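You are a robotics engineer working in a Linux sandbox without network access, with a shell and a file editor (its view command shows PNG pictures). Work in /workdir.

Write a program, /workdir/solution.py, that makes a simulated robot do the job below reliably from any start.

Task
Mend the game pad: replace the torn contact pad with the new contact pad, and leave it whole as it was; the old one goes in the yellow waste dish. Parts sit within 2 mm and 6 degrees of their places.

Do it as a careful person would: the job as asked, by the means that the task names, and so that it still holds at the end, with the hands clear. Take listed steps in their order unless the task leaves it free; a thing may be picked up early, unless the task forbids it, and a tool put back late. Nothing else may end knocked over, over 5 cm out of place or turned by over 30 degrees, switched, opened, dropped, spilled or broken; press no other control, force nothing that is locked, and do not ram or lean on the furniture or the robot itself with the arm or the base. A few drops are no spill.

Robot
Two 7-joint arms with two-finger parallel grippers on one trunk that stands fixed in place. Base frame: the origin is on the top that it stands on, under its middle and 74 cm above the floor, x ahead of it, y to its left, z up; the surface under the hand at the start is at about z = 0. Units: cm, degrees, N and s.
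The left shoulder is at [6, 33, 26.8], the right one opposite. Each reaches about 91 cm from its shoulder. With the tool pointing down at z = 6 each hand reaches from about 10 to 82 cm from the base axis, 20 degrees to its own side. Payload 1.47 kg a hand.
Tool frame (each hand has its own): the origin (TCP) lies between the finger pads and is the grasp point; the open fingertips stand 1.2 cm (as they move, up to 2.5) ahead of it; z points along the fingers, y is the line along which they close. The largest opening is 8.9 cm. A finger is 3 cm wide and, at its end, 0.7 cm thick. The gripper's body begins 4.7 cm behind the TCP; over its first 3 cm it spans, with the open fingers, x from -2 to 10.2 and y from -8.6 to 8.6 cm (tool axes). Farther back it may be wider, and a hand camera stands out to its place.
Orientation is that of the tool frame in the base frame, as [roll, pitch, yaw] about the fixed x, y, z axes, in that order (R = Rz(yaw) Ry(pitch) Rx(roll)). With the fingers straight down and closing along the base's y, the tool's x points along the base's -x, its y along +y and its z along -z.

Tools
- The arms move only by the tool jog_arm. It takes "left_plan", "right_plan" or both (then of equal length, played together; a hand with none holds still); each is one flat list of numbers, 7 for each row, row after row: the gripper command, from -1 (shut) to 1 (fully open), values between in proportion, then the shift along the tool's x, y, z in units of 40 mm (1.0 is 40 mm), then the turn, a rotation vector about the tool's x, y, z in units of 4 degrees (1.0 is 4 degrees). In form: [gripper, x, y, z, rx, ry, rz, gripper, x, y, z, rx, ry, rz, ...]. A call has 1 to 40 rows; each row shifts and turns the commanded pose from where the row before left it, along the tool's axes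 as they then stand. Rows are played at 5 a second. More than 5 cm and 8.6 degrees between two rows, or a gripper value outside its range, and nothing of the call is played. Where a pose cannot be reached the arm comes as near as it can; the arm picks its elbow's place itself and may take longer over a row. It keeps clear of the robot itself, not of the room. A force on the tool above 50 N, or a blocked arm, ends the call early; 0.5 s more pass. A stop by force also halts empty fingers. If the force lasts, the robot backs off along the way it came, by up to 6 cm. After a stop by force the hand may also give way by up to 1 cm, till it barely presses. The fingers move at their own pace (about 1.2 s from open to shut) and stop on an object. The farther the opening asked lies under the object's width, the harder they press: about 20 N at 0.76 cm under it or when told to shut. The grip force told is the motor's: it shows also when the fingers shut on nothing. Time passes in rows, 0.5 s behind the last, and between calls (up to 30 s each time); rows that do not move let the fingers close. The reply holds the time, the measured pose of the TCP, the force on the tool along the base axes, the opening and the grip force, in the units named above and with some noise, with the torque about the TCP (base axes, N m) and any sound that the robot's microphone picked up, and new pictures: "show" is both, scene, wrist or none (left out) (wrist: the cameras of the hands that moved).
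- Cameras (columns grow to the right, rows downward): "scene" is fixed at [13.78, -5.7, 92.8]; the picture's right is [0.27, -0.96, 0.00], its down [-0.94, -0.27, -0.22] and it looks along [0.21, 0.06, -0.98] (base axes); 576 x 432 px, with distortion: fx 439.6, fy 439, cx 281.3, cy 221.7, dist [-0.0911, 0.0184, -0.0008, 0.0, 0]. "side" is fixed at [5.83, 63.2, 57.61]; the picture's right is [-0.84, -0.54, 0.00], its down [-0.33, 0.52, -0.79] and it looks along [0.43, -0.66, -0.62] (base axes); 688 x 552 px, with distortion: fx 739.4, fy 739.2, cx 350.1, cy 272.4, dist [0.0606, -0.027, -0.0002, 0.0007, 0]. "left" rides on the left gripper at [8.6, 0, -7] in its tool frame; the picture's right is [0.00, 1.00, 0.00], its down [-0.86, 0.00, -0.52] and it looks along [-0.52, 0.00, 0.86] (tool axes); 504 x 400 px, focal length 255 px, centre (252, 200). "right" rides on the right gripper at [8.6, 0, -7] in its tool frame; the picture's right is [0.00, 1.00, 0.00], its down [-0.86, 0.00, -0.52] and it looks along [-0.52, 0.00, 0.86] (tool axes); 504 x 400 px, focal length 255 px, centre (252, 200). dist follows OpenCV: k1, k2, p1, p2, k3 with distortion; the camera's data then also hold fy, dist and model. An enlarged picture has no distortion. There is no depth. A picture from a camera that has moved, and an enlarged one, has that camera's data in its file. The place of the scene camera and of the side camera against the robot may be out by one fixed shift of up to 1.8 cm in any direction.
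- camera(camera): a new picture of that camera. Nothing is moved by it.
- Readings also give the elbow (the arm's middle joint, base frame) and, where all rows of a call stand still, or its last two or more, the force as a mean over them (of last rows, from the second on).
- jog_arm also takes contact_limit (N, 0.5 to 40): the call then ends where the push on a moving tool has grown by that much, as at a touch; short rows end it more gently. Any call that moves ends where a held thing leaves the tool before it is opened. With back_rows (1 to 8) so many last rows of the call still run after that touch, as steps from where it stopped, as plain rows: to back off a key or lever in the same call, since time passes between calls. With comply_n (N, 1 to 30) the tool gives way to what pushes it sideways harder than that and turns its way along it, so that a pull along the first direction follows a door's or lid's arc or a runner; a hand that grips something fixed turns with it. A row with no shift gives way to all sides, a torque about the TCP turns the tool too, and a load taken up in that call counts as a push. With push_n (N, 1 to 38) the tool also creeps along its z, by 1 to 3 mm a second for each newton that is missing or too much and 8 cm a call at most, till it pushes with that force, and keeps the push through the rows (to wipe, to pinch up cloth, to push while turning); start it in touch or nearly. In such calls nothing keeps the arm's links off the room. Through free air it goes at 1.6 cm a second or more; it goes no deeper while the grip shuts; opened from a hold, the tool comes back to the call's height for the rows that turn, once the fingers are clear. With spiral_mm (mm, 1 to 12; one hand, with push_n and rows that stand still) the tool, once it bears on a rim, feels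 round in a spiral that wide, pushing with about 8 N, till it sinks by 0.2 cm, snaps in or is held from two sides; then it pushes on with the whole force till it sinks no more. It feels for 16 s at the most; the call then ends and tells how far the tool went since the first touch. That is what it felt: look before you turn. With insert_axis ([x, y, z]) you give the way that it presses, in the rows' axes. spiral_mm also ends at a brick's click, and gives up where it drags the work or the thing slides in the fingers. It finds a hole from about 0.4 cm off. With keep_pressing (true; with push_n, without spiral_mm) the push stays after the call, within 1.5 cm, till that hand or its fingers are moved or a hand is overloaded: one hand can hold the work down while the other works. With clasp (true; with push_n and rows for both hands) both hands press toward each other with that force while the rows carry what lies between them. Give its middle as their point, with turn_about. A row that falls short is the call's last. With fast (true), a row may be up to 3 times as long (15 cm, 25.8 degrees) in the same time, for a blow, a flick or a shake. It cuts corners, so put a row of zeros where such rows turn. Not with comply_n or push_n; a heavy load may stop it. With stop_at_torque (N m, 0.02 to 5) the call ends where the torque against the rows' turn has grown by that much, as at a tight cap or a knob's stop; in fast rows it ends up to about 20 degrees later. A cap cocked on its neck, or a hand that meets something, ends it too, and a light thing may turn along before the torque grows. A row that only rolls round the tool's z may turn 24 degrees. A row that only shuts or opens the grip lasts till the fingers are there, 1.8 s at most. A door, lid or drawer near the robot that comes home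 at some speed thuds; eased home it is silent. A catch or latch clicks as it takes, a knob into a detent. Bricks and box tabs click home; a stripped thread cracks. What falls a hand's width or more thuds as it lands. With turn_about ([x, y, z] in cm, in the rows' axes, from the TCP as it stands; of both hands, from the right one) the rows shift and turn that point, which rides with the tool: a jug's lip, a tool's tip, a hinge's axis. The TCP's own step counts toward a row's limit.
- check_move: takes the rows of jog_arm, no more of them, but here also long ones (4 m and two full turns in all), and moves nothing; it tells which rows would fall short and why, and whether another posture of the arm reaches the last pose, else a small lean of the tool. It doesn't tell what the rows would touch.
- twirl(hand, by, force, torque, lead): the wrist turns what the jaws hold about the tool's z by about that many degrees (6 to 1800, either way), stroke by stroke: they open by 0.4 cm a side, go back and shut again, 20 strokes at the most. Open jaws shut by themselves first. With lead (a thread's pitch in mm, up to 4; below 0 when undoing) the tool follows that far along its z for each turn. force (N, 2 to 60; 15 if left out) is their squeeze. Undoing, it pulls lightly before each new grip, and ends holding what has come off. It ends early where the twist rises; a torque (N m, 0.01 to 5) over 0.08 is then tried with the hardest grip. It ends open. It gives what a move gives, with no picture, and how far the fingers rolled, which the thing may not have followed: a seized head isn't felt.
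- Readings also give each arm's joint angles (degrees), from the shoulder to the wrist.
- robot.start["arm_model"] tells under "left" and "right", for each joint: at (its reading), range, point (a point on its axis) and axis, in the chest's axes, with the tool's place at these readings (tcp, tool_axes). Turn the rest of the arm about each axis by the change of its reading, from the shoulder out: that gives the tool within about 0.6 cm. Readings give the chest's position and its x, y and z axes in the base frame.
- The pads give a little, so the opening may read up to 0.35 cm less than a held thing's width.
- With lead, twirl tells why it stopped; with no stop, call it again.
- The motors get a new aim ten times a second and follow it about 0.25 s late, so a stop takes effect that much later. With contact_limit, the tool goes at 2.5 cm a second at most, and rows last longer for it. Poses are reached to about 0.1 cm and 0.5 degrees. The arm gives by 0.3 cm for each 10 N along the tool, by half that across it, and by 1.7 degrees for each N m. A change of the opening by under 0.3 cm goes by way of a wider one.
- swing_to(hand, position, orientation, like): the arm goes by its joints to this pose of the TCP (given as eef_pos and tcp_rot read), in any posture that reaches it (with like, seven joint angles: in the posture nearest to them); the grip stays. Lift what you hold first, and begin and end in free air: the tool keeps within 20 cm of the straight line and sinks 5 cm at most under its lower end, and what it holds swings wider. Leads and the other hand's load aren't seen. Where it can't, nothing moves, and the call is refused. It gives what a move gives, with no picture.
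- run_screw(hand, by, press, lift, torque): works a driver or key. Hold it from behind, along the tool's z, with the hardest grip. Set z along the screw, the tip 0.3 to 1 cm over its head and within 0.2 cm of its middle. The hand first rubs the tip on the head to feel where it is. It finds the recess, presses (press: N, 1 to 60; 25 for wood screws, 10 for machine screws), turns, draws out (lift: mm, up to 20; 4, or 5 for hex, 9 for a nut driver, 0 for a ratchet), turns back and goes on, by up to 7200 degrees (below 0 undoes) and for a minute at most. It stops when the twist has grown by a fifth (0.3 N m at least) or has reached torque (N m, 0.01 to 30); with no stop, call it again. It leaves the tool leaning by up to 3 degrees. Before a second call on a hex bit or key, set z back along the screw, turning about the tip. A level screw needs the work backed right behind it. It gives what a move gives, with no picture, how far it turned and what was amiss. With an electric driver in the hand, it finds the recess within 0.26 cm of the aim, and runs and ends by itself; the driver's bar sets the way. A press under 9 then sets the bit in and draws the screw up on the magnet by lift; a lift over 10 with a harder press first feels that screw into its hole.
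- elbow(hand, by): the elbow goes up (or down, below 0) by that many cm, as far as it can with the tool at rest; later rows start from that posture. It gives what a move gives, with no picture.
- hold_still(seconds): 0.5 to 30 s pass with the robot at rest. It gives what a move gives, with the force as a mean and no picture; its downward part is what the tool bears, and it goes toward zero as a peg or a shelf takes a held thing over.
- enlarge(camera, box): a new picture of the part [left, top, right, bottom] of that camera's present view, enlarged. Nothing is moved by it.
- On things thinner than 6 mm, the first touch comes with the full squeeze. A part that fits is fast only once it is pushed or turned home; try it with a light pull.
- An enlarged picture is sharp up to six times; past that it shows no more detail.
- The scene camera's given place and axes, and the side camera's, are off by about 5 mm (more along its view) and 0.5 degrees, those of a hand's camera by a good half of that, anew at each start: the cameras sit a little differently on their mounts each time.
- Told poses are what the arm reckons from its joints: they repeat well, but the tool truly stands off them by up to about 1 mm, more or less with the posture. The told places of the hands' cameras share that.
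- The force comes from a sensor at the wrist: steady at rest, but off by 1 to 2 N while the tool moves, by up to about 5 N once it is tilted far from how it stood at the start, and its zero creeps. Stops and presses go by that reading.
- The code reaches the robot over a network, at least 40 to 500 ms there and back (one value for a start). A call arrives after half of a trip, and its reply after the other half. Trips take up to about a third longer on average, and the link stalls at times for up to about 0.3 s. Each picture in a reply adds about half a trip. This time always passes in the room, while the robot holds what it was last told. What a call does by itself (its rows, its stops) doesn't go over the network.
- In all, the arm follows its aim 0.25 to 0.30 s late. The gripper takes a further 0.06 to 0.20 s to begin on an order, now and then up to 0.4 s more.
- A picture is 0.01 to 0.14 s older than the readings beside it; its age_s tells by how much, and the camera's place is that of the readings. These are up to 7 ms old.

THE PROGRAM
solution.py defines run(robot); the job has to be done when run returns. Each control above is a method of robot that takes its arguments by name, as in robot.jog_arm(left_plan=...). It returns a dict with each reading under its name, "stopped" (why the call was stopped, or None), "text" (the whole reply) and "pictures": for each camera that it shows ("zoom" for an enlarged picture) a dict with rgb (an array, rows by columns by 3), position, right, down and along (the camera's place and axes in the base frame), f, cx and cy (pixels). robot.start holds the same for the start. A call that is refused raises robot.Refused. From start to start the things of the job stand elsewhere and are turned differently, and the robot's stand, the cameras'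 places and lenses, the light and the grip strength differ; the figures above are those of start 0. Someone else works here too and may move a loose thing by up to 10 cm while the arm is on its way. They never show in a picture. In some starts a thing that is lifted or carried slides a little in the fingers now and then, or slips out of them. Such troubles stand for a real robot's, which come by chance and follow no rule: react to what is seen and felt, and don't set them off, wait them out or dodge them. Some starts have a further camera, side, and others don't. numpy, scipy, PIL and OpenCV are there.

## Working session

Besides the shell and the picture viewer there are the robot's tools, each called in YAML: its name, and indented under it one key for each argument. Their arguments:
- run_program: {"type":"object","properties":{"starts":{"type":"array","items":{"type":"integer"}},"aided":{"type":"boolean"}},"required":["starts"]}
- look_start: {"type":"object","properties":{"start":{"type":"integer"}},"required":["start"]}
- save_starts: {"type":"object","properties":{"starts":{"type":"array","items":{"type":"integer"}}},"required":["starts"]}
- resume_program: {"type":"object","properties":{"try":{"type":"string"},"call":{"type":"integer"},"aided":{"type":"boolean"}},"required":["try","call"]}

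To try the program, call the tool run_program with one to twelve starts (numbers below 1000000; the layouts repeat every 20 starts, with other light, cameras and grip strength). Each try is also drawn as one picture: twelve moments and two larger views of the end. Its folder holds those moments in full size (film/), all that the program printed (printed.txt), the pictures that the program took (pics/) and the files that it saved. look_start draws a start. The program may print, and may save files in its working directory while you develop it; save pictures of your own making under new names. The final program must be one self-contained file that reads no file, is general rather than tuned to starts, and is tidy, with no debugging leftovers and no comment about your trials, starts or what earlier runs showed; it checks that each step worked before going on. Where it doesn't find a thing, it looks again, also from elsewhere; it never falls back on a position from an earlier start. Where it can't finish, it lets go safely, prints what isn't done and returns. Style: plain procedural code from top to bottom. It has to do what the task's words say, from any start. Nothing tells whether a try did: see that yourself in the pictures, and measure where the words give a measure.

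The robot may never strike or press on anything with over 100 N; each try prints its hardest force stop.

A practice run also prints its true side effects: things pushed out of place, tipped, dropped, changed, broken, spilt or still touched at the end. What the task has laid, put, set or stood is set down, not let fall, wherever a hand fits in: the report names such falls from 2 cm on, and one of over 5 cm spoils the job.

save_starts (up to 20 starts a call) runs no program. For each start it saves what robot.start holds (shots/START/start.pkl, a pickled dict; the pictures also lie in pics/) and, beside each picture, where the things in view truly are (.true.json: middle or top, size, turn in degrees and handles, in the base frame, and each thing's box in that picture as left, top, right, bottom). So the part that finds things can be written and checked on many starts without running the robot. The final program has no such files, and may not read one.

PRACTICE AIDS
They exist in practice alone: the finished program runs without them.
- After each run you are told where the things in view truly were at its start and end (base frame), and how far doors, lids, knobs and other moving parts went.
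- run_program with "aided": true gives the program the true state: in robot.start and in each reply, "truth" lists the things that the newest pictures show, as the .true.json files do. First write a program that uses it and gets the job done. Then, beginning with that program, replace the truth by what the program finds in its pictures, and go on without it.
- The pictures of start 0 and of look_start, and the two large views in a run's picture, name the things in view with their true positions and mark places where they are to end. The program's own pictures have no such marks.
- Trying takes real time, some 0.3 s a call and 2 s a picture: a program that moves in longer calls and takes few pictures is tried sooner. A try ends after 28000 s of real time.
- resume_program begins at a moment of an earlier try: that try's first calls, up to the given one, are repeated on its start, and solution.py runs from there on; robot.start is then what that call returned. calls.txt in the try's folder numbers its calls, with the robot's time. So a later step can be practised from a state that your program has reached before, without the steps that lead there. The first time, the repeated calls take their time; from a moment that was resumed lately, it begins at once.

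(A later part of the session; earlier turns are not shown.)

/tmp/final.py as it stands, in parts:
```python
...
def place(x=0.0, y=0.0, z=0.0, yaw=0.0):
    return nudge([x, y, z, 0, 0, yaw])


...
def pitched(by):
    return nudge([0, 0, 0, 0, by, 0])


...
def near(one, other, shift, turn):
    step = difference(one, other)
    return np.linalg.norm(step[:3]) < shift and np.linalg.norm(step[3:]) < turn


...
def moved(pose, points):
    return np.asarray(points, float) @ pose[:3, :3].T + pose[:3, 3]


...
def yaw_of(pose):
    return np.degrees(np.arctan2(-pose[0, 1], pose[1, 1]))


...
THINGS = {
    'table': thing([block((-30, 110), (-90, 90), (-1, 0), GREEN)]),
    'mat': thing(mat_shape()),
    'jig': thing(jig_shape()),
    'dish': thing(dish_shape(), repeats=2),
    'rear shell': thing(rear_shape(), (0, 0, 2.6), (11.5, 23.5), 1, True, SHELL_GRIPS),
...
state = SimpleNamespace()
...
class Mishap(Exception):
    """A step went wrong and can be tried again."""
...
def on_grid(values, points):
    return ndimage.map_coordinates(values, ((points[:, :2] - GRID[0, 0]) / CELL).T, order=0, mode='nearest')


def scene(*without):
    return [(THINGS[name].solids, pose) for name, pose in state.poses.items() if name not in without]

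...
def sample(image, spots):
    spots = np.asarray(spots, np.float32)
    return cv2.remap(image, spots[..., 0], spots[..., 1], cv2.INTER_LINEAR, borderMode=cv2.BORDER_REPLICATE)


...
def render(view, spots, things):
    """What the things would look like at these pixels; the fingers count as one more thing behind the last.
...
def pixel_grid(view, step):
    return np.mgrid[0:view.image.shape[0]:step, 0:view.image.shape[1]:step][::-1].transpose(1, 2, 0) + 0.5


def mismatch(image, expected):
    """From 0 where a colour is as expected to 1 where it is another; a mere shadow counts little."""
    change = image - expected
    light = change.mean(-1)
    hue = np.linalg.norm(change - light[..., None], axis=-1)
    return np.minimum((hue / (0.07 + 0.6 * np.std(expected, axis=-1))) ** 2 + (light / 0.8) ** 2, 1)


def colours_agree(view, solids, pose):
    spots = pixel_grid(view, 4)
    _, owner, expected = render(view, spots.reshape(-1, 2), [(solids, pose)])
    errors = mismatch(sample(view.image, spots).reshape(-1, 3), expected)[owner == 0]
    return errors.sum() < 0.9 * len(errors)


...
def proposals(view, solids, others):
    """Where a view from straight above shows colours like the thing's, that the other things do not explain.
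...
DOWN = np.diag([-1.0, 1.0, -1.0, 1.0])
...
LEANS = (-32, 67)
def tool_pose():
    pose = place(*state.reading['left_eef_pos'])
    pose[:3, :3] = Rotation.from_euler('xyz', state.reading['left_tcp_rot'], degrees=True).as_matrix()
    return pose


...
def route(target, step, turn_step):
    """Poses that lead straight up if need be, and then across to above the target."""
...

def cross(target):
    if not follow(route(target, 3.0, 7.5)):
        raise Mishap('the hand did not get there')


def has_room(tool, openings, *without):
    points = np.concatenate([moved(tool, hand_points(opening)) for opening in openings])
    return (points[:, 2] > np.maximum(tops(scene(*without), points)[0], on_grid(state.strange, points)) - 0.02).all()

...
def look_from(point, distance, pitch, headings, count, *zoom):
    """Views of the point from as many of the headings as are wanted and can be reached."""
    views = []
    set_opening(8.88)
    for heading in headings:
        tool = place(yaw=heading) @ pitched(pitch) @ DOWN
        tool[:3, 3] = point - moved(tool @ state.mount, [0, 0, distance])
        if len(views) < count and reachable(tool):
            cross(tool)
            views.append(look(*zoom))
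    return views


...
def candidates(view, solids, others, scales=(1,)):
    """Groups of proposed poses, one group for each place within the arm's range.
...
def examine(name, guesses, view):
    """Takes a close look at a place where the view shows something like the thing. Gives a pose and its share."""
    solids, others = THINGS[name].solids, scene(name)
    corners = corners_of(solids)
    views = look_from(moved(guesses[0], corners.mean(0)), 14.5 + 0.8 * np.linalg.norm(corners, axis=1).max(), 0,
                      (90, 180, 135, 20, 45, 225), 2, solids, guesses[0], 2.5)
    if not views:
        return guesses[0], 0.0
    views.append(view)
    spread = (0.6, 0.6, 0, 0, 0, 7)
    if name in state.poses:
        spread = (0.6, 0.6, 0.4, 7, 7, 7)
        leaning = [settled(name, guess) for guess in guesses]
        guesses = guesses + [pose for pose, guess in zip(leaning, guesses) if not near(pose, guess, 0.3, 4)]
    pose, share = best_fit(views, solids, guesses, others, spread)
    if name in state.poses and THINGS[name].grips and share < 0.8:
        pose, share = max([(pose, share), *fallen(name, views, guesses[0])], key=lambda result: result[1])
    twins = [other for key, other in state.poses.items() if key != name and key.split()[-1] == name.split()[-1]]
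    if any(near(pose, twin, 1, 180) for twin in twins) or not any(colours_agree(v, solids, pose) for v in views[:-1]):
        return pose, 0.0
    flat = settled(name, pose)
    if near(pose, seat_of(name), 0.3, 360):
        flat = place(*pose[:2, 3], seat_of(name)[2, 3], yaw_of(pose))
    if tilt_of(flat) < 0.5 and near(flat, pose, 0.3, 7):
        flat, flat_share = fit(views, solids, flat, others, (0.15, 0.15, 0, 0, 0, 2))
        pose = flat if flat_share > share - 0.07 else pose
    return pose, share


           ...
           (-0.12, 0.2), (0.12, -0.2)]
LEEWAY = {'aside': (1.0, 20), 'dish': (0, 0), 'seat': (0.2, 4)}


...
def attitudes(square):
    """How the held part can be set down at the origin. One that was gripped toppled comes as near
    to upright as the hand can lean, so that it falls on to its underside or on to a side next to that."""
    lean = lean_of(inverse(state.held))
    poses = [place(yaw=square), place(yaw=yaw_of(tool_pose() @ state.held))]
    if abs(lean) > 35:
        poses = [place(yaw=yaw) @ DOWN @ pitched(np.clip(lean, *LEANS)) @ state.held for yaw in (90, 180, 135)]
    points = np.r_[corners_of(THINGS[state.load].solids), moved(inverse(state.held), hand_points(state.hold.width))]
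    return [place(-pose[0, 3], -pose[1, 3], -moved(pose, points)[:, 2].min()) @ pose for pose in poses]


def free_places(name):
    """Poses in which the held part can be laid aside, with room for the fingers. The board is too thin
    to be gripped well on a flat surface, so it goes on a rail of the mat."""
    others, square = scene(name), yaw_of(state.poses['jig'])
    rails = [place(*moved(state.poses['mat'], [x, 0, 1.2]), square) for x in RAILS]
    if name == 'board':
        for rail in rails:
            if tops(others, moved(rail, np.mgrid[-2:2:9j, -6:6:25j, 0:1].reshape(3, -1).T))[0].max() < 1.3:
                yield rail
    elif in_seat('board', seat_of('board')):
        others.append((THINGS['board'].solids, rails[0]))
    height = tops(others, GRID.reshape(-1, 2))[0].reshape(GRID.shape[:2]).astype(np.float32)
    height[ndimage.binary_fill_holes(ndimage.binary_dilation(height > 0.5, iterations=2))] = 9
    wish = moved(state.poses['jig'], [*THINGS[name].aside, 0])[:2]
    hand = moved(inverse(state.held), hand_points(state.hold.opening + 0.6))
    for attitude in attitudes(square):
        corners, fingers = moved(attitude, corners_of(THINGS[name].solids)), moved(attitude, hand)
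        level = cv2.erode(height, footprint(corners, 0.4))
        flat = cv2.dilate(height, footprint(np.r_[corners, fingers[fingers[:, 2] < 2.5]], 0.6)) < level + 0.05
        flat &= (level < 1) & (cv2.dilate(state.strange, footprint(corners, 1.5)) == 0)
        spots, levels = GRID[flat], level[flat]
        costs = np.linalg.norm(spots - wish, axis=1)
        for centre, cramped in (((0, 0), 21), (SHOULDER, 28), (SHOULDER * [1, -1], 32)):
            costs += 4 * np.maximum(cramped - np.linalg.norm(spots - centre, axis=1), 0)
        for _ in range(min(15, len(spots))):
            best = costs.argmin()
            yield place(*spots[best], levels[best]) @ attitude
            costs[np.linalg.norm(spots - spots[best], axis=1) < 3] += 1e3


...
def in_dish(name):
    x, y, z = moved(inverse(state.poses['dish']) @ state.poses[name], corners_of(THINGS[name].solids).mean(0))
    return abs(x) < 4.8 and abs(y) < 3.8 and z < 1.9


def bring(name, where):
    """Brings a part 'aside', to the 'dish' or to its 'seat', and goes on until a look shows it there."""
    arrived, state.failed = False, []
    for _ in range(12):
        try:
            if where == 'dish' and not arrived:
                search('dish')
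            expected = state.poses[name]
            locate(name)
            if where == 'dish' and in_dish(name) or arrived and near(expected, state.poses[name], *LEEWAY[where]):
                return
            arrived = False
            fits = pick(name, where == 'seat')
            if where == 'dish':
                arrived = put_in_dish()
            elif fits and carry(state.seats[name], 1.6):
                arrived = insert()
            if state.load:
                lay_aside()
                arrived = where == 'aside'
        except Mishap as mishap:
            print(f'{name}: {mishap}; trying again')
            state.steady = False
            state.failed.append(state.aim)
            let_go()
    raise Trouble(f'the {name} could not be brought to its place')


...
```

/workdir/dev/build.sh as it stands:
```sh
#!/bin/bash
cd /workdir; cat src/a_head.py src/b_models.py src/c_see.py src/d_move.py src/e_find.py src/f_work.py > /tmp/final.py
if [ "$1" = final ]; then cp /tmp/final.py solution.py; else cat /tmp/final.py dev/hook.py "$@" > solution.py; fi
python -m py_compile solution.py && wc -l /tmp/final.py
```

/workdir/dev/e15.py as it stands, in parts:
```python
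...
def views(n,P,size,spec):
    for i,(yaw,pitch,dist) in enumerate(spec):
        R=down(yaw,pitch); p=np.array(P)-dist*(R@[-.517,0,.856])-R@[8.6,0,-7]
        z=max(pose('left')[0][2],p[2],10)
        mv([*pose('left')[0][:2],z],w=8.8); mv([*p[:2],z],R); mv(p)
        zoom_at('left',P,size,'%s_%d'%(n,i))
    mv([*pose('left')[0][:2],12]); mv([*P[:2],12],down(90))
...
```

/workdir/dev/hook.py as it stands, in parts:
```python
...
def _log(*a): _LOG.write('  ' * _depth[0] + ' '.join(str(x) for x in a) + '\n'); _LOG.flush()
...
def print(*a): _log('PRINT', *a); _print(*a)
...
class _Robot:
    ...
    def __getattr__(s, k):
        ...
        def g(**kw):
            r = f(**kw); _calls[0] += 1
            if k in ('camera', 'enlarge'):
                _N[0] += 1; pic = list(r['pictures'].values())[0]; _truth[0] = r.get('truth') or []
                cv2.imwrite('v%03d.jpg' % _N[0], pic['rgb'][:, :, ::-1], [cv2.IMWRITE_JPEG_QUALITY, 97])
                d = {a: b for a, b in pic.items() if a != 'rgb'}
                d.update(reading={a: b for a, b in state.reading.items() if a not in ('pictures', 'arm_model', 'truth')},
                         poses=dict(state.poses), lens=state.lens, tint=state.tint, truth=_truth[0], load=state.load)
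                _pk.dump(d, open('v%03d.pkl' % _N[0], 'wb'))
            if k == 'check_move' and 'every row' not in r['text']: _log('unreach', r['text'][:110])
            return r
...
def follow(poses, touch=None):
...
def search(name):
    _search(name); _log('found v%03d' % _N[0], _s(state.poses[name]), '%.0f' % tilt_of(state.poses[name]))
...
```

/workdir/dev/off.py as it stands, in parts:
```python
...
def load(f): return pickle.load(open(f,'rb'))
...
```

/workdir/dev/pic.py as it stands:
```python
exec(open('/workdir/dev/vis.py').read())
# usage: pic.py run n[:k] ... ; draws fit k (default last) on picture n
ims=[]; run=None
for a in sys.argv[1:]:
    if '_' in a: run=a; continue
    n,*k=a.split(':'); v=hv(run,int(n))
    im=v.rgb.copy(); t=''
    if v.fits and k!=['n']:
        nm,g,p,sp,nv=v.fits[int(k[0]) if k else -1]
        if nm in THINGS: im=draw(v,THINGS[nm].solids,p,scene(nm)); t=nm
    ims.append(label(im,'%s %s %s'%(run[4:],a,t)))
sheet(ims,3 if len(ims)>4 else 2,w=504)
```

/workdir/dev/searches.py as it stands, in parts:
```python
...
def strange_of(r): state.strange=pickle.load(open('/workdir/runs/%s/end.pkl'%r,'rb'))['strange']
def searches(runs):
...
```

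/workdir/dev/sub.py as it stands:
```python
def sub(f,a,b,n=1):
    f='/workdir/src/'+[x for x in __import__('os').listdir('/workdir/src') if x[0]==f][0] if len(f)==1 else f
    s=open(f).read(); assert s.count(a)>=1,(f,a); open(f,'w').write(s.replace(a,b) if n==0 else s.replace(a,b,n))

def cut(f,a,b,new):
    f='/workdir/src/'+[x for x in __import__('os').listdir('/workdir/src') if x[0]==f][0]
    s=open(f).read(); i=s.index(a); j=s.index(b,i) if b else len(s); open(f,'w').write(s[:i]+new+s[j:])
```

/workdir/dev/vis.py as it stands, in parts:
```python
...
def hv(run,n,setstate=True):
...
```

run_program:
  starts: [40,42,43,46]
  aided: true

```text
start 40: the program ran to its end; ended at 169 s after 117 calls; force stops 0; side effects: none; picture: runs/034_start40/film.png
truly, at the start (base frame, cm): new contact pad middle [50.4, -9.7, 0.3], turned -86.0 degrees; game pad front shell middle [35.2, 6.0, 2.9], turned -90.0 degrees; shoulder key middle [39.1, 9.8, 3.1], turned -90.0 degrees; shoulder key middle [39.1, 2.2, 3.1], turned -90.0 degrees; game pad rear shell middle [35.2, 6.0, 3.7], turned -90.0 degrees; yellow waste dish top [30.5, -11.3, 0.4], turned 22.0 degrees; parts mat middle [37.2, 29.5, 0.6], turned -90.0 degrees; game pad leaflet middle [63.6, 6.0, 13.3], turned -90.0 degrees; waste dish middle [30.5, -11.3, 1.2], turned 22.0 degrees
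truly, at the end (base frame, cm): new contact pad middle [50.4, -9.7, 0.3], turned -86.0 degrees; game pad front shell middle [35.2, 6.0, 2.9], turned -90.0 degrees; inner frame middle [37.0, 6.0, 3.4], turned -90.0 degrees; rumble motor middle [33.8, 11.3, 3.0], turned -90.0 degrees; rumble motor middle [33.8, 0.7, 3.0], turned -90.0 degrees; shoulder key middle [40.3, 10.2, 1.9], turned 33.0 degrees; shoulder key middle [39.1, 2.2, 3.1], turned -90.0 degrees; pouch cell middle [48.1, 6.1, 0.4], turned -90.0 degrees; game pad rear shell middle [46.7, 29.6, 1.5], turned -90.0 degrees; yellow waste dish top [30.5, -11.3, 0.4], turned 22.0 degrees; game pad leaflet middle [63.6, 6.0, 13.3], turned -90.0 degrees; parts mat middle [37.2, 29.5, 0.6], turned -90.0 degrees; waste dish middle [30.5, -11.3, 1.2], turned 22.0 degrees
left key: injected drop; trying again
Stopped: the left key lies where the fingers cannot grip it. Not done: open the game pad; put the torn pad in the dish; fit the new pad and close the game pad

start 42: the program ran to its end; ended at 290 s after 186 calls; force stops 0; side effects: none; picture: runs/034_start42/film.png
truly, at the start (base frame, cm): new contact pad middle [38.5, 0.3, 0.3], turned 86.0 degrees; game pad front shell middle [25.2, 6.0, 2.9], turned -90.0 degrees; shoulder key middle [29.1, 9.8, 3.1], turned -90.0 degrees; shoulder key middle [29.1, 2.2, 3.1], turned -90.0 degrees; game pad rear shell middle [25.2, 6.0, 3.7], turned -90.0 degrees; yellow waste dish top [23.0, -10.9, 0.4], turned -161.0 degrees; game pad leaflet middle [53.6, 6.0, 13.3], turned -90.0 degrees; parts mat middle [27.2, 29.5, 0.6], turned -90.0 degrees; waste dish middle [23.0, -10.9, 1.2], turned -161.0 degrees
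truly, at the end (base frame, cm): new contact pad middle [38.5, 0.3, 0.3], turned 86.0 degrees; game pad board middle [27.0, 6.0, 3.1], turned -90.0 degrees; game pad front shell middle [25.2, 6.0, 2.9], turned -90.0 degrees; inner frame middle [27.0, 6.0, 3.4], turned -90.0 degrees; rumble motor middle [23.8, 11.3, 3.0], turned -90.0 degrees; rumble motor middle [23.8, 0.7, 3.0], turned -90.0 degrees; shoulder key middle [47.1, 34.3, 0.9], turned -179.0 degrees; shoulder key middle [29.1, 2.2, 3.1], turned -90.0 degrees; pouch cell middle [38.1, 7.0, 0.4], turned 89.0 degrees; game pad rear shell middle [36.7, 29.5, 1.5], turned -90.0 degrees; torn contact pad middle [27.0, 10.4, 2.5], turned -90.0 degrees; yellow waste dish top [23.0, -10.9, 0.4], turned -161.0 degrees; parts mat middle [27.2, 29.5, 0.6], turned -90.0 degrees; waste dish middle [23.0, -10.9, 1.2], turned -161.0 degrees; game pad leaflet middle [53.6, 6.0, 13.3], turned -90.0 degrees
cell: injected drop; trying again
left key: injected drop; trying again
Stopped: the left key lies where the fingers cannot grip it. Not done: open the game pad; put the torn pad in the dish; fit the new pad and close the game pad

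start 43: the program ran to its end; ended at 930 s after 630 calls; force stops 0; side effects: none; picture: runs/034_start43/film.png
truly, at the start (base frame, cm): new contact pad middle [16.3, -5.3, 0.3], turned -12.0 degrees; game pad front shell middle [35.2, 11.0, 2.9], turned -90.0 degrees; shoulder key middle [39.1, 14.8, 3.1], turned -90.0 degrees; shoulder key middle [39.1, 7.2, 3.1], turned -90.0 degrees; game pad rear shell middle [35.2, 11.0, 3.7], turned -90.0 degrees; yellow waste dish top [31.4, -6.4, 0.4], turned -170.0 degrees; parts mat middle [37.2, 34.5, 0.6], turned -90.0 degrees; waste dish middle [31.4, -6.4, 1.2], turned -170.0 degrees; game pad leaflet middle [63.6, 11.0, 13.3], turned -90.0 degrees
truly, at the end (base frame, cm): new contact pad middle [37.0, 15.4, 2.5], turned 0.0 degrees; game pad front shell middle [35.2, 11.0, 2.9], turned -90.0 degrees; shoulder key middle [39.1, 14.8, 3.1], turned -90.0 degrees; shoulder key middle [39.1, 7.2, 3.1], turned -90.0 degrees; game pad rear shell middle [35.2, 11.0, 3.7], turned -90.0 degrees; torn contact pad middle [31.6, -6.5, 0.7], turned -81.0 degrees; yellow waste dish top [31.4, -6.4, 0.4], turned -170.0 degrees; waste dish middle [31.4, -6.4, 1.2], turned -170.0 degrees; game pad leaflet middle [63.6, 11.0, 13.3], turned -90.0 degrees; parts mat middle [37.2, 34.5, 0.6], turned -90.0 degrees
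left key: injected drop; trying again
left key: the hand did not get there; trying again
left motor: injected drop; trying again
new pad: injected drop; trying again
The new contact pad is in, the game pad is closed and the torn pad lies in the dish.

start 46: the program ran to its end; ended at 278 s after 195 calls; force stops 0; side effects: none; picture: runs/034_start46/film.png
truly, at the start (base frame, cm): new contact pad middle [45.7, -14.5, 0.3], turned -103.0 degrees; game pad front shell middle [35.2, 6.0, 2.9], turned -90.0 degrees; shoulder key middle [39.1, 9.8, 3.1], turned -90.0 degrees; shoulder key middle [39.1, 2.2, 3.1], turned -90.0 degrees; game pad rear shell middle [35.2, 6.0, 3.7], turned -90.0 degrees; yellow waste dish top [34.8, -13.6, 0.4], turned 83.0 degrees; waste dish middle [34.8, -13.6, 1.2], turned 83.0 degrees; parts mat middle [37.2, 29.5, 0.6], turned -90.0 degrees; game pad leaflet middle [63.6, 6.0, 13.3], turned -90.0 degrees
truly, at the end (base frame, cm): new contact pad middle [45.7, -14.5, 0.3], turned -103.0 degrees; game pad board middle [37.0, 6.0, 3.1], turned -90.0 degrees; game pad front shell middle [35.2, 6.0, 2.9], turned -90.0 degrees; inner frame middle [37.0, 6.0, 3.4], turned -90.0 degrees; rumble motor middle [33.8, 11.3, 3.0], turned -90.0 degrees; rumble motor middle [33.8, 0.7, 3.0], turned -90.0 degrees; shoulder key middle [46.6, 14.9, 0.9], turned 180.0 degrees; shoulder key middle [49.9, -0.3, 0.7], turned -142.0 degrees; pouch cell middle [48.0, 6.1, 0.4], turned -90.0 degrees; game pad rear shell middle [46.7, 29.5, 1.5], turned -90.0 degrees; yellow waste dish top [34.8, -13.6, 0.4], turned 83.0 degrees; game pad leaflet middle [63.6, 6.0, 13.3], turned -90.0 degrees; waste dish middle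 [34.8, -13.6, 1.2], turned 83.0 degrees; parts mat middle [37.2, 29.5, 0.6], turned -90.0 degrees
left key: injected drop; trying again
right key: injected drop; trying again
Stopped: there is no place to lay the right key. Not done: open the game pad; put the torn pad in the dish; fit the new pad and close the game pad
```

```bash
cd /workdir && python dev/story.py 034
```

```text
034_start40 FAILED
   left key aside: P(c0 w2.4 l0 r0 h0) pop INJ [v031 3.3 4.1 z1.0 T4] !the left key lies where cannot grip it.
034_start42 FAILED
   cell aside: P(c0 w3.2 l0 r0 h0) pop INJ [v022 11.0 7.7 z-0.0 T0] P(c4 w2.6 l0 r0 h0)
   left key aside: P(c0 w2.4 l0 r0 h0) pop INJ [v032 7.7 7.3 z1.2 T91] P(c8 w2.4 l0 r2 h91) [v048 -2.6 9.2 z1.6 T101] !the left key lies where cannot grip it.
034_start43 OK
   left key aside: P(c0 w2.4 l0 r0 h0) pop INJ !the hand did not get there [v027 10.0 3.7 z1.2 T91] P(c8 w2.4 l0 r0 h91) [v033 10.1 -16.7 z0.1 T1]
   left motor aside: P(c0 w1.6 l0 r0 h0) pop INJ [v044 13.4 10.7 z0.0 T4] P(c0 w1.6 l-0 r-4 h0)
   new pad seat: P(c0 w2.8 l0 r0 h0) INJ [v078 -23.1 -18.7 z-0.0 T0] P(c5 w2.8 l30 r0 h30) [v084 9.6 6.4 z-0.0 T0] P(c0 w2.8 l0 r0 h0) ins
   right motor seat: P(c0 w1.6 l0 r0 h0) ins P(c0 w1.6 l0 r0 h0) pop ins P(c0 w1.6 l0 r0 h0) pop ins P(c0 w1.6 l0 r0 h0) pop ins P(c0 w1.6 l0 r0 h0) pop ins
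034_start46 FAILED
   left key aside: P(c0 w2.4 l0 r0 h0) pop INJ [v027 9.8 3.9 z1.2 T91] P(c19 w2.4 l30 r0 h121) [v033 -13.4 -4.2 z1.1 T91] P(c6 w2.4 l-30 r0 h61) [v039 9.6 8.8 z-0.0 T0]
   right key aside: P(c0 w2.4 l0 r0 h0) pop INJ [v045 13.4 -6.8 z0.2 T55] P(c6 w2.4 l30 r-0 h-25) !there is no place to lay the right key.
```

```bash
cd /workdir && sed -n '/bring right motor seat/,/bring left motor seat/p' runs/034_start43/log.txt | cut -c1-150 | head -64; grep -B6 -A3 "did not get there" runs/034_start43/log.txt | cut -c1-220
```

```text
bring right motor seat t=644 j3=-85
  fit v099 right motor share 0.99 (48.92 0.94 -0.00 y-0.2 t0.0) [-0.02 -0.01 0.00 | 0.0 0.0 0.0]  
  pick right motor True t=649 j3=-96
    grip c0 w1.6 l0 r0 h0
    move t=656 touch 4 ok off 0.06 -0.02 0.01 F [-0.2, 0.0, 0.4] o 2.95  
    fit v100 right motor share 0.99 (48.97 0.92 -0.00 y0.2 t0.0) [0.05 -0.01 0.00 | 0.0 0.0 0.4]  
    fit v101 right motor share 0.98 (49.00 0.93 0.01 y-0.5 t0.1) [-0.00 0.03 0.00 | -0.0 0.0 0.0]  
    -> True o=1.60 g=22 F=[-0.1, -0.2, 0.1] tool (48.97 0.92 3.02 y-0.5 t0.1)
  carry (32.86 5.71 2.20 y-0.1 t0.0) t=658 j3=-100
    kept_in_hand t=662 j3=-86
      like v102 0.95 max 0.95 at 0.00
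      -> True
    -> True
  insert t=663 j3=-87
    move t=666 touch 3 STOP off 0.00 0.04 0.86 F [-0.7, 0.3, 1.3] o 1.6  
    move t=671 touch 3 STOP off 0.12 -0.01 0.45 F [2.4, 0.5, -1.0] o 1.6 HEARD: SNAP 
    -> True
  fit v103 right motor share 0.86 (33.06 5.71 2.20 y-0.0 t0.0) [0.20 0.00 0.00 | 0.0 0.0 0.0]  
  pick right motor True t=677 j3=-85
    grip c0 w1.6 l0 r0 h0
    move t=682 touch 4 ok off -0.01 0.00 0.03 F [0.0, 0.2, 0.3] o 2.39  
    fit v104 right motor share 0.79 (33.09 5.72 2.20 y-0.4 t0.0) [0.03 0.01 0.00 | 0.0 0.0 -0.4]  
    fit v105 right motor share 0.76 (33.11 5.71 2.22 y-0.1 t0.0) [0.00 0.03 0.00 | -0.0 0.0 -0.1]  
    -> True o=1.60 g=18 F=[0.2, -0.4, 0.1] tool (33.07 5.69 5.24 y0.0 t0.0)
  carry (32.86 5.71 2.20 y-0.1 t0.0) t=685 j3=-90
    move t=687 touch None ok off 0.02 -0.03 0.01 F [-0.2, -0.3, -0.2] o 1.6 HEARD: POP 
    kept_in_hand t=687 j3=-86
      like v106 0.93 max 0.93 at 0.00
      -> True
    -> True
  insert t=689 j3=-87
    move t=692 touch 3 STOP off -0.00 -0.00 0.86 F [0.3, 0.5, 0.7] o 1.6  
    move t=696 touch 3 STOP off 0.13 0.02 0.47 F [2.5, -0.4, -1.1] o 1.6 HEARD: SNAP 
    -> True
  fit v107 right motor share 0.86 (33.06 5.68 2.20 y0.0 t0.0) [0.20 -0.03 0.00 | 0.0 0.0 0.1]  
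  pick right motor True t=702 j3=-85
    grip c0 w1.6 l0 r0 h0
    move t=707 touch 4 ok off -0.02 -0.06 0.00 F [-0.1, -0.2, -0.1] o 2.39  
    fit v108 right motor share 0.80 (33.09 5.71 2.20 y-0.4 t0.0) [0.03 0.03 0.00 | 0.0 0.0 -0.4]  
    fit v109 right motor share 0.84 (33.11 5.70 2.20 y-0.1 t0.0) [-0.00 0.03 0.00 | 0.0 -0.0 -0.0]  
    -> True o=1.60 g=23 F=[-0.3, 0.1, 0.0] tool (33.05 5.65 5.21 y0.0 t0.1)
  carry (32.86 5.71 2.20 y-0.1 t0.0) t=710 j3=-90
    move t=712 touch None ok off -0.04 -0.03 -0.02 F [0.2, -0.3, -0.6] o 1.6 HEARD: POP 
    kept_in_hand t=712 j3=-86
      like v110 0.92 max 0.92 at 0.00
      -> True
    -> True
  insert t=714 j3=-87
    move t=717 touch 3 STOP off 0.03 -0.01 0.83 F [-0.6, 0.0, 0.6] o 1.6  
    move t=721 touch 3 STOP off 0.12 0.02 0.47 F [2.5, -0.8, -0.4] o 1.6 HEARD: SNAP 
    -> True
  fit v111 right motor share 0.87 (33.08 5.70 2.20 y-0.1 t0.0) [0.22 -0.01 0.00 | 0.0 0.0 0.0]  
  pick right motor True t=727 j3=-85
    grip c0 w1.6 l0 r0 h0
    move t=732 touch 4 ok off -0.05 0.00 -0.04 F [0.4, 0.4, 0.6] o 2.39  
    fit v112 right motor share 0.82 (33.08 5.69 2.20 y-0.3 t0.0) [-0.00 -0.01 0.00 | 0.0 0.0 -0.2]  
    fit v113 right motor share 0.75 (33.09 5.68 2.22 y-0.1 t0.1) [-0.00 0.03 0.00 | -0.0 -0.0 -0.0]  
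    -> True o=1.60 g=18 F=[0.1, -0.2, 0.4] tool (33.08 5.68 5.16 y-0.0 t0.2)
  carry (32.86 5.71 2.20 y-0.1 t0.0) t=735 j3=-91
    move t=737 touch None ok off 0.02 -0.02 -0.01 F [-0.3, -0.1, 0.1] o 1.6 HEARD: POP 
    kept_in_hand t=737 j3=-86
      like v114 0.93 max 0.93 at 0.00
      -> True
    -> True
      move t=133 touch None ok off -0.02 0.03 -0.04 F [0.1, 0.4, -0.4] o 2.39 HEARD: POP 
      INJECT drop left key tumble (45.99 15.25 13.25 y0.4 t67.8) ['heard: thud']
  PRINT left key: injected drop; trying again
  move t=147 touch 3 STOP off -0.04 -0.03 7.05 F [-1.4, -0.6, -0.7] o 2.92  
  search left key t=152 j3=-106
    move t=157 touch None STOP off -1.16 -1.03 0.84 F [-0.6, -0.4, -1.3] o 8.87  
  PRINT left key: the hand did not get there; trying again
  search left key t=158 j3=-158
    fit v025 left key share 0.23 (46.25 15.09 -0.00 y2.4 t0.0) [0.30 -0.13 0.00 | 0.0 0.0 1.8]  LOW
    fit v027 left key share 0.47 (46.24 15.04 0.00 y31.7 t5.3) [-0.38 -0.31 0.00 | 3.6 3.8 1.8]  LOW
```

```bash
cd /workdir && sed -n '/found v032/,$p' runs/034_start42/log.txt | cut -c1-150 | awk '/fit v/{k=$2; if (c[k]++<1) print; next} /unreach/{print substr($0,1,110); next} {print}' | head -60
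```

```text
  found v032 (34.64 13.27 1.18 y1.0 t89.1) 91
  pick left key False t=184 j3=-1
    grip c8 w2.4 l0 r2 h91
    move t=196 touch 4 ok off -0.06 0.06 0.01 F [0.0, 0.3, -0.1] o 3.76  
    fit v033 left key share 0.90 (34.64 13.24 1.19 y1.0 t89.1) [-0.01 -0.04 -0.00 | -0.0 -0.0 2.1]  
    fit v034 left key share 0.82 (34.64 13.21 1.20 y0.7 t89.0) [-0.00 -0.09 0.00 | 0.0 0.0 1.2]  
    -> False o=2.39 g=27 F=[0.3, 0.4, 0.2] tool (36.57 13.40 2.75 y-179.2 t2.0)
  lay_aside t=198 j3=-2
    carry (47.00 33.00 0.42 y-88.9 t24.0) t=198 j3=-2
      kept_in_hand t=205 j3=-109
        like v035 -0.08 max 0.11 at 1.05
        -> False
      -> False
    move t=207 touch 4 ok off 0.00 0.07 -0.06 F [2.4, -1.4, 0.4] o 2.39  
    move t=210 touch 3 STOP off 0.00 0.05 0.29 F [2.2, -1.4, 1.3] o 2.39  
  search left key t=213 j3=-108
    fit v036 left key share 0.33 (46.67 33.07 -0.00 y-88.8 t0.0) [-0.08 -0.32 -0.00 | -0.0 0.0 0.1]  LOW
    fit v038 left key share 0.34 (41.26 25.66 0.12 y178.5 t2.5) [0.61 -0.37 -0.28 | 1.4 2.0 -1.5]  LOW
    fit v040 left key share 0.26 (41.56 33.09 0.48 y178.2 t4.0) [0.21 -0.08 0.08 | -3.7 -1.5 8.3]  LOW
    fit v041 left key share 0.00 (47.00 33.00 -0.00 y-88.9 t0.0) [0.00 0.00 0.00 | 0.0 0.0 0.0]  LOW
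    fit v043 left key share 0.19 (33.57 20.31 0.33 y61.6 t4.3) [-0.70 0.15 -0.07 | -2.8 -3.2 1.7]  LOW
    fit v044 left key share 0.00 (47.00 33.00 -0.00 y-88.9 t0.0) [0.00 0.00 0.00 | 0.0 0.0 0.0]  LOW
    fit v046 left key share 0.13 (35.27 26.32 0.34 y-117.3 t1.4) [0.16 0.24 -0.06 | -0.5 1.3 2.7]  LOW
    fit v048 left key share 0.17 (24.39 14.09 1.18 y59.0 t5.7) [-0.27 -1.07 -0.30 | 5.4 -1.7 -1.1]  LOW
  found v048 (24.32 15.14 1.60 y-89.6 t78.8) 101
  pick left key False t=282 j3=-36
PRINT Stopped: the left key lies where the fingers cannot grip it. Not done: open the game pad; put the torn pad in the dish; fit the new pad and clos
END t=290 cpu=54
```

```bash
cd /workdir && cat > /tmp/t.py <<'EOF'
import pickle,glob,numpy as np
for n in (99,103,107,111,115,119,120):
    d=pickle.load(open('/workdir/runs/034_start43/v%03d.pkl'%n,'rb'))
    print(n,[(t['name'][:8],t.get('centre'),t.get('turn')) for t in d['truth'] if 'rumble' in t['name']], d['reading']['left_joint angles'])
print(d['truth'][0])
EOF
python /tmp/t.py; grep -n "closed share" runs/034_start43/log.txt | cut -c1-200; sed -n '/bring right motor aside/,/bring frame/p' runs/034_start43/log.txt | cut -c1-150 | head -8; python dev/pic.py 034_start42 36:n 41:n 44:n 48
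```

```text
99 [('rumble m', [49.7, 1.0, 0.8], None)] [154.5, -69.7, -95.8, 106.4, -71.8, 79.1, -102.0]
103 [('rumble m', [33.9, 5.7, 3.0], None)] [136.5, -66.3, -84.8, 139.7, -70.5, 75.3, -85.3]
107 [('rumble m', [33.9, 5.7, 3.0], None)] [136.3, -65.2, -85.0, 139.7, -69.8, 74.5, -85.8]
111 [('rumble m', [33.9, 5.7, 3.0], None)] [136.3, -64.4, -85.2, 139.6, -69.1, 73.7, -86.6]
115 [('rumble m', [33.9, 5.7, 3.0], None)] [136.2, -63.4, -85.5, 139.6, -68.7, 72.8, -86.3]
119 [('rumble m', [33.9, 5.7, 3.0], None)] [135.7, -62.9, -85.4, 140.1, -68.5, 72.0, -86.5]
120 [('rumble m', [49.8, 21.1, 0.8], None)] [117.7, -67.3, -90.1, 127.0, -71.7, 76.4, -117.0]
{'name': 'new contact pad', 'centre': [37.0, 15.4, 2.5], 'size': [2.8, 2.8, 0.6], 'yaw': 0.0, 'tilt': 180, 'foot_top_z': [2.2, 2.8]}
1:fit v004 closed share 0.85 (36.97 11.00 -0.00 y-0.1 t0.0) [0.01 0.82 0.00 | 0.0 0.0 -0.1] [0.30 -0.04 -0.58 | 0.3 0.3 -0.0] 
2:fit v004 closed share 0.85 (36.97 11.00 -0.00 y-0.1 t0.0) [-0.00 -0.00 0.00 | 0.0 0.0 0.0] [0.30 -0.04 -0.58 | 0.3 0.3 -0.0] 
bring right motor aside t=342 j3=-92
  fit v049 right motor share 0.86 (33.07 5.71 2.20 y-0.3 t0.0) [0.21 0.01 0.00 | 0.0 0.0 -0.2]  
  pick right motor False t=345 j3=-86
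    grip c0 w1.6 l0 r0 h0
    move t=350 touch 4 ok off 0.05 -0.03 0.01 F [-0.1, 0.1, 0.0] o 2.45  
    fit v050 right motor share 0.82 (33.10 5.71 2.20 y-0.4 t0.0) [0.03 0.00 0.00 | 0.0 0.0 -0.1]  
    fit v051 right motor share 0.79 (33.13 5.70 2.22 y-0.3 t0.1) [-0.00 0.03 0.00 | -0.0 0.0 0.2]  
    -> False o=1.60 g=18 F=[-0.2, -0.2, 0.0] tool (33.09 5.66 5.19 y-0.5 t0.1)
```

View /workdir/pics/m.png

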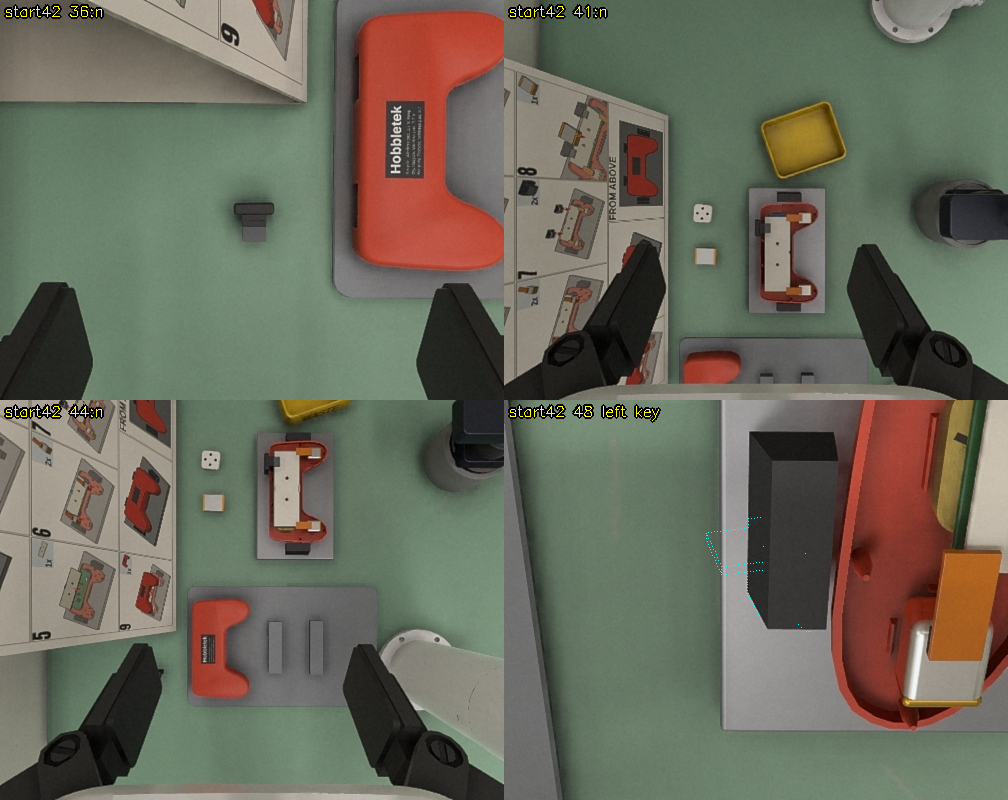

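```bash
cd /workdir && cat > /tmp/t.py <<'EOF'
exec(open('/workdir/dev/searches.py').read())
r='034_start42'; strange_of(r); v=hv(r,36); name='left key'
for g in candidates(v,THINGS[name].solids,scene(name),(1,.45)): print(len(g),g[0][:3,3].round(1),round(yaw_of(g[0])))
for p,s in proposals(v,THINGS[name].solids,scene(name))[:6]: print(p[:3,3].round(1),round(s,2),on_grid(state.strange,p[None,:3,3]))
cv2.imwrite('/tmp/s.png',cv2.resize(np.uint8(np.clip(state.strange*8+60*(state.strange>0),0,255))[::-1,::-1],None,fx=3,fy=3,interpolation=0))
print([(y,state.strange[94,int((y+45)*2)]) for y in np.arange(26,38,1.)])
EOF
python /tmp/t.py; tail -32 runs/034_start46/log.txt | grep -v "fit v045" | cut -c1-200 | head -20; for d in runs/030*; do grep "^bring" $d/log.txt | sed 's/.*j3=//' | tr '\n' ' '; echo; done
```

```text
23 [47.  34.2 -0. ] -90
8 [41.7 25.4  0.4] 180
5 [41.8 32.9  0.4] 180
[47.  34.2 -0. ] 0.64 [0.]
[47.1 34.4 -0. ] 0.39 [0.]
[47.4 34.  -0. ] 0.38 [0.]
[46.9 33.9 -0. ] 0.37 [0.]
[47.  34.2 -0. ] 0.32 [0.]
[47.2 33.9 -0. ] 0.28 [0.]
[(np.float64(26.0), np.float64(4.8999999999999995)), (np.float64(27.0), np.float64(4.8999999999999995)), (np.float64(28.0), np.float64(4.199999999999999)), (np.float64(29.0), np.float64(0.7)), (np.float64(30.0), np.float64(0.0)), (np.float64(31.0), np.float64(0.0)), (np.float64(32.0), np.float64(0.0)), (np.float64(33.0), np.float64(0.0)), (np.float64(34.0), np.float64(0.0)), (np.float64(35.0), np.float64(0.0)), (np.float64(36.0), np.float64(0.0)), (np.float64(37.0), np.float64(0.0))]
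  found v045 (50.41 -0.71 0.17 y-51.4 t54.8) 55
  pick right key False t=257 j3=-8
    grip c6 w2.4 l30 r-0 h-25
    move t=270 touch 4 ok off -0.03 0.01 0.03 F [-0.8, 0.1, 0.4] o 3.63  
    fit v046 right key share 1.00 (50.39 -0.72 0.17 y-51.5 t54.8) [-0.00 -0.01 0.00 | -0.0 -0.0 -0.2]  
    fit v047 right key share 0.99 (50.37 -0.75 0.16 y-51.4 t54.8) [0.00 -0.04 0.00 | -0.0 0.0 -0.0]  
    -> False o=2.41 g=21 F=[-0.7, 0.0, 0.3] tool (49.71 0.10 3.14 y128.7 t30.0)
  lay_aside t=272 j3=24
    unreach left hand would fall short: row 7, 8, 9, 10 (row 7: the arm is stretched; short by 3.5 cm and 9.0 degrees; no 
    unreach left hand would fall short: row 7, 8 (row 7: the arm is stretched; short by 2.9 cm and 7.0 degrees; no clear p
PRINT Stopped: there is no place to lay the right key. Not done: open the game pad; put the torn pad in the dish; fit the new pad and close the game pad
move t=274 touch 3 STOP off -0.01 0.02 3.13 F [-0.6, 0.7, 0.8] o 2.41  
END t=278 cpu=37
-14 -46 -30 -21 -15 -23 -13 -20 -46 -32 -61 -61 -67 -39 -25 -23 -17 -22 
-4 -35 -14 -16 -8 -19 -6 8 -24 -20 -28 -25 -22 -12 -15 -14 -14 -3 
-11 -36 -15 -17 -6 -19 -3 6 -26 -25 -41 -42 -40 -29 -30 -33 -38 -28 
34 -7 9 15 21 13 22 23 -6 14 2 6 7 23 17 21 20 17 
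53 30 68 42 56 35 51 60 18 31 20 24 22 27 16 21 14 25 
-20 -54 -29 -41 -32 -48 -29 -76 -74 -60 -116 -103 -55 -68 -55 -78 -66 -76 -105 -81 -109 -48 -53 -67 -55 -77 -65 -49 
-35 -46 -30 -21 -14 -22 -12 -19 -45 -40 -64 -63 -69 -39 -25 -24 -25 -32 
-6 -41 -21 -15 -8 -18 -7 -11 -34 -24 -43 -42 -41 -20 -19 -19 -20 -19 
22 -4 15 12 20 8 20 29 -9 -0 -5 -1 1 22 12 17 13 18 
-6 -24 -5 -1 5 -3 8 10 -18 -16 -40 -37 -34 -16 -18 -17 -17 -14 
-12 -14 -8 19 18 5 19 29 -6 -5 -15 -11 -8 2 -3 -1 -3 8 
-21 -50 -28 -33 -22 -36 -18 -11 -40 -34 -49 -52 -50 -25 -25 -27 -31 -21 
```

```bash
cd /workdir && cat > /tmp/ed.py <<'EOF'
exec(open('/workdir/dev/sub.py').read())
sub('d', '''def cross(target):
    if not follow(route(target, 3.0, 7.5)):
        raise Mishap('the hand did not get there')
''', '''def cross(target):
    """Goes to above the target. The elbow is kept up, so that the arm errs in the same way at every visit."""
    arrived = follow(route(target, 3.0, 7.5))
    if abs(state.reading['left_joint angles'][2]) > 30:
        state.reading = state.robot.elbow(hand='left', by=40)
    if not arrived:
        raise Mishap('the hand did not get there')
''')
sub('e', '''    for heading in headings:
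        tool = place(yaw=heading) @ pitched(pitch) @ DOWN
        tool[:3, 3] = point - moved(tool @ state.mount, [0, 0, distance])
''', '''    for farther, heading in itertools.product((0, 8), headings):
        tool = place(yaw=heading) @ pitched(pitch) @ DOWN
        tool[:3, 3] = point - moved(tool @ state.mount, [0, 0, distance + farther])
''')
sub('c', '''def colours_agree(view, solids, pose):
    spots = pixel_grid(view, 4)
    _, owner, expected = render(view, spots.reshape(-1, 2), [(solids, pose)])
    errors = mismatch(sample(view.image, spots).reshape(-1, 3), expected)[owner == 0]
    return errors.sum() < 0.9 * len(errors)
''', '''def plausible(view, solids, pose, others):
    """Tells whether the thing in that pose would be mostly in sight, and whether the colours there are its own."""
    spots = pixel_grid(view, 4)
    alone = render(view, spots.reshape(-1, 2), [(solids, pose)])[1] == 0
    _, owner, expected = render(view, spots.reshape(-1, 2), [(solids, pose)] + others)
    errors = mismatch(sample(view.image, spots).reshape(-1, 3), expected)[owner == 0]
    return 0.9 * len(errors) > max(errors.sum(), 0.4 * alone.sum())
''')
sub('e', '''    if any(near(pose, twin, 1, 180) for twin in twins) or not any(colours_agree(v, solids, pose) for v in views[:-1]):
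        return pose, 0.0
''', '''    taken = any(near(pose, twin, 1, 180) for twin in twins)
    if taken or not any(plausible(close, solids, pose, others) for close in views[:-1]):
        return pose, 0.0
''')
sub('f', '''    poses = [place(yaw=square), place(yaw=yaw_of(tool_pose() @ state.held))]
    if abs(lean) > 35:
        poses = [place(yaw=yaw) @ DOWN @ pitched(np.clip(lean, *LEANS)) @ state.held for yaw in (90, 180, 135)]
''', '''    poses = [place(yaw=square), place(yaw=yaw_of(tool_pose() @ state.held))] if abs(lean) < 35 else []
    poses += [place(yaw=yaw) @ DOWN @ pitched(np.clip(lean, *LEANS)) @ state.held for yaw in (90, 180, 135)]
''')
sub('f', '''        costs = np.linalg.norm(spots - wish, axis=1)
''', '''        costs = np.linalg.norm(spots - wish, axis=1) + 10 * state.strange.max(1)[np.nonzero(flat)[0]]
''')
sub('f', '''LEEWAY = {'aside': (1.0, 20), 'dish': (0, 0), 'seat': (0.2, 4)}
''', '')
sub('f', '''    arrived, state.failed = False, []
''', '''    arrived, state.failed = False, []
    leeway = (1.0, 20) if where == 'aside' else (0.2, 4) if name == 'new pad' else (0.35, 4)
''')
sub('f', '''            if where == 'dish' and in_dish(name) or arrived and near(expected, state.poses[name], *LEEWAY[where]):
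''', '''            if in_dish(name) if where == 'dish' else arrived and near(expected, state.poses[name], *leeway):
''')
sub('/workdir/dev/hook.py', '''            if k == 'check_move' and''', '''            if k == 'elbow': _log('elbow', state.reading['left_joint angles'][2], '->', r['left_joint angles'][2], 'dt %.1f' % (r['time_s'] - state.reading['time_s']), np.round(np.subtract(r['left_eef_pos'], state.reading['left_eef_pos']), 2), r['stopped'])
            if k == 'check_move' and''')
EOF
python /tmp/ed.py; dev/build.sh; cat > dev/seaterr.py <<'EOF'
"""true error of every part as last seen in its seat, per run"""
import sys,glob,pickle,re,numpy as np
for d in sorted(sum([glob.glob('/workdir/runs/%s*'%a) for a in sys.argv[1:]],[])):
    L=[l.strip() for l in open(d+'/log.txt')]; first={}; last={}; cur=None
    for s in L:
        if s.startswith('bring'): cur=re.sub(r' t=.*','',s[6:]).rsplit(' ',1)
        if s.startswith('fit') and cur and cur[0] in s:
            n=int(s[5:8]); xy=np.array(re.search(r'\((\S+) (\S+)',s).groups(),float)
            if cur[1]!='seat': first.setdefault(cur[0].replace('torn','new'),(n,xy))
            else: last[cur[0]]=(n,xy)
    def tr(name,n,xy):
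        key={'key':'shoulder key','motor':'rumble','pad':'contact pad'}.get(name.split()[-1],name)
        c=[t for t in pickle.load(open(d+'/v%03d.pkl'%n,'rb'))['truth'] if key in t['name'] and 'centre' in t]
        return min(c,key=lambda t:np.linalg.norm(np.array(t['centre'][:2])-xy)) if c else None
    out=[]
    for k in last:
        a,b=tr(k,*first[k]),tr(k,*last[k])
        if a and b:
            e=np.subtract(b['centre'],a['centre']); y=(b['yaw']-a['yaw']+45)%90-45
            if np.abs(e).max()>.05 or abs(y)>1.5: out.append('%s %s %.0f°'%(k,e.round(1),y))
    print(d[14:],'; '.join(out))
EOF
python dev/seaterr.py 030
```

```text
1322 /tmp/final.py
030_start40 new pad [-0.1  0.   0. ] 0°; board [0.  0.1 0. ] 0°
030_start41 board [0.1 0.1 0. ] 0°
030_start42 
030_start43 board [0.1 0.  0. ] 1°; right motor [-0.1  0.   0. ] 0°
030_start44 board [0.1 0.  0. ] 1°; right motor [-0.1  0.   0. ] 0°
030_start45 new pad [-0.1  0.1  0. ] 0°; board [ 0.1 -0.1  0. ] 0°
030_start46 new pad [-0.1  0.   0. ] 0°
030_start47 new pad [-0.1  0.1  0. ] 0°; board [-0.1  0.   0. ] 1°
030_start48 right motor [-0.1  0.   0. ] -1°
030_start49 board [ 0.  -0.1  0. ] 1°
030_start50 new pad [-0.1  0.   0. ] 0°
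030_start51 board [0.1 0.  0. ] 0°
```

```bash
cd /workdir && for d in runs/030*; do echo -n "${d: -2} "; sed -n '/bring torn pad/,/bring board seat/p' $d/log.txt | awk '/fit v... torn/{t[++a]=$0} /fit v... new/{n[++b]=$0} /touch 3|touch 8/{m=$0} END{print substr(t[2],index(t[2],"share"),48), "|", substr(n[b],index(n[b],"share"),80), "|", substr(m,index(m,"off"),48)}'; done; n=$(sed -n '/bring new pad seat/,/bring board seat/p' runs/030_start47/log.txt | grep -o "v[0-9][0-9][0-9]" | tr -d v | sort -u | tail -2 | sed 's/^0*//'); python dev/pic.py 030_start47 $(for k in $n; do echo $k:n; done)
```

```text
40 share 0.62 (36.94 10.45 2.20 y0.2 t0.0) [-0.01 0 | share 0.99 (36.90 10.42 2.20 y0.1 t0.0) [-0.03 -0.03 0.00 | 0.0 0.0 -0.1]   | off -0.03 -0.00 0.63 F [-0.8, 0.7, 0.8] o 2.8  
41 share 0.71 (26.98 10.50 2.20 y0.3 t0.0) [-0.00 - | share 0.96 (27.01 10.53 2.20 y0.7 t0.0) [0.03 0.04 0.00 | 0.0 0.0 0.4]   | off -0.05 0.00 0.70 F [-0.9, 0.0, 0.8] o 2.79  
42 share 0.65 (26.92 10.46 2.20 y0.3 t0.0) [-0.02 0 | share 0.99 (26.89 10.41 2.20 y0.5 t0.0) [-0.03 -0.06 0.00 | 0.0 0.0 0.2]   | off -0.01 0.03 0.68 F [-0.7, 0.4, 1.0] o 2.81  
43 share 0.61 (37.00 15.47 2.20 y-0.0 t0.0) [0.01 0 | share 1.00 (36.95 15.46 2.20 y0.2 t0.0) [-0.06 -0.01 0.00 | 0.0 0.0 0.2]   | off -0.03 0.00 0.69 F [-1.4, 0.1, 0.6] o 2.81  
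44 share 0.55 (26.96 15.44 2.20 y0.1 t0.0) [0.01 0. | share 0.96 (26.90 15.43 2.20 y0.1 t0.0) [-0.06 -0.00 0.00 | 0.0 0.0 -0.0]   | off 0.00 -0.03 0.66 F [-0.5, 0.6, 0.9] o 2.8  
45 share 0.63 (26.88 15.42 2.20 y0.0 t0.0) [-0.02 0 | share 1.00 (26.86 15.46 2.20 y0.1 t0.0) [-0.02 0.04 0.00 | 0.0 0.0 0.0]   | off 0.03 0.02 0.71 F [-1.9, 0.7, 1.4] o 2.81  
46 share 0.62 (36.95 10.47 2.20 y0.1 t0.0) [0.00 -0 | share 1.00 (36.90 10.44 2.20 y0.1 t0.0) [-0.04 -0.03 0.00 | 0.0 0.0 0.0]   | off -0.03 0.00 0.65 F [-1.2, 0.7, 1.6] o 2.81  
47 share 0.70 (31.98 5.48 2.20 y-0.1 t0.0) [0.04 0. | share 0.91 (31.96 5.51 2.20 y0.1 t0.0) [-0.02 0.03 0.00 | 0.0 0.0 0.1]   | off 0.01 0.02 0.74 F [-0.4, -0.4, 0.3] o 2.8  
48 share 0.66 (32.01 15.47 2.20 y0.2 t0.0) [-0.02 0 | share 1.00 (31.96 15.42 2.20 y0.1 t0.0) [-0.05 -0.05 0.00 | 0.0 0.0 -0.0]   | off -0.02 -0.03 0.68 F [-0.8, 0.7, 0.6] o 2.81  
49 share 0.76 (32.01 10.49 2.20 y0.5 t0.0) [0.01 0. | share 1.00 (31.97 10.42 2.20 y0.5 t0.0) [-0.04 -0.07 0.00 | 0.0 0.0 -0.0]   | off -0.02 0.01 0.67 F [-0.9, 0.0, 1.0] o 2.8  
50 share 0.62 (27.01 10.51 2.20 y0.1 t0.0) [-0.00 - | share 1.00 (26.95 10.44 2.20 y0.1 t0.0) [-0.06 -0.08 0.00 | 0.0 0.0 0.0]   | off -0.04 -0.03 0.65 F [0.1, 0.8, 1.4] o 2.81  
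51 share 0.81 (26.97 10.48 2.20 y0.6 t0.0) [0.01 0. | share 0.99 (26.95 10.41 2.20 y0.7 t0.0) [-0.03 -0.07 0.00 | 0.0 0.0 0.2]   | off -0.07 -0.02 0.73 F [-1.1, 0.4, 1.1] o 2.81  
```

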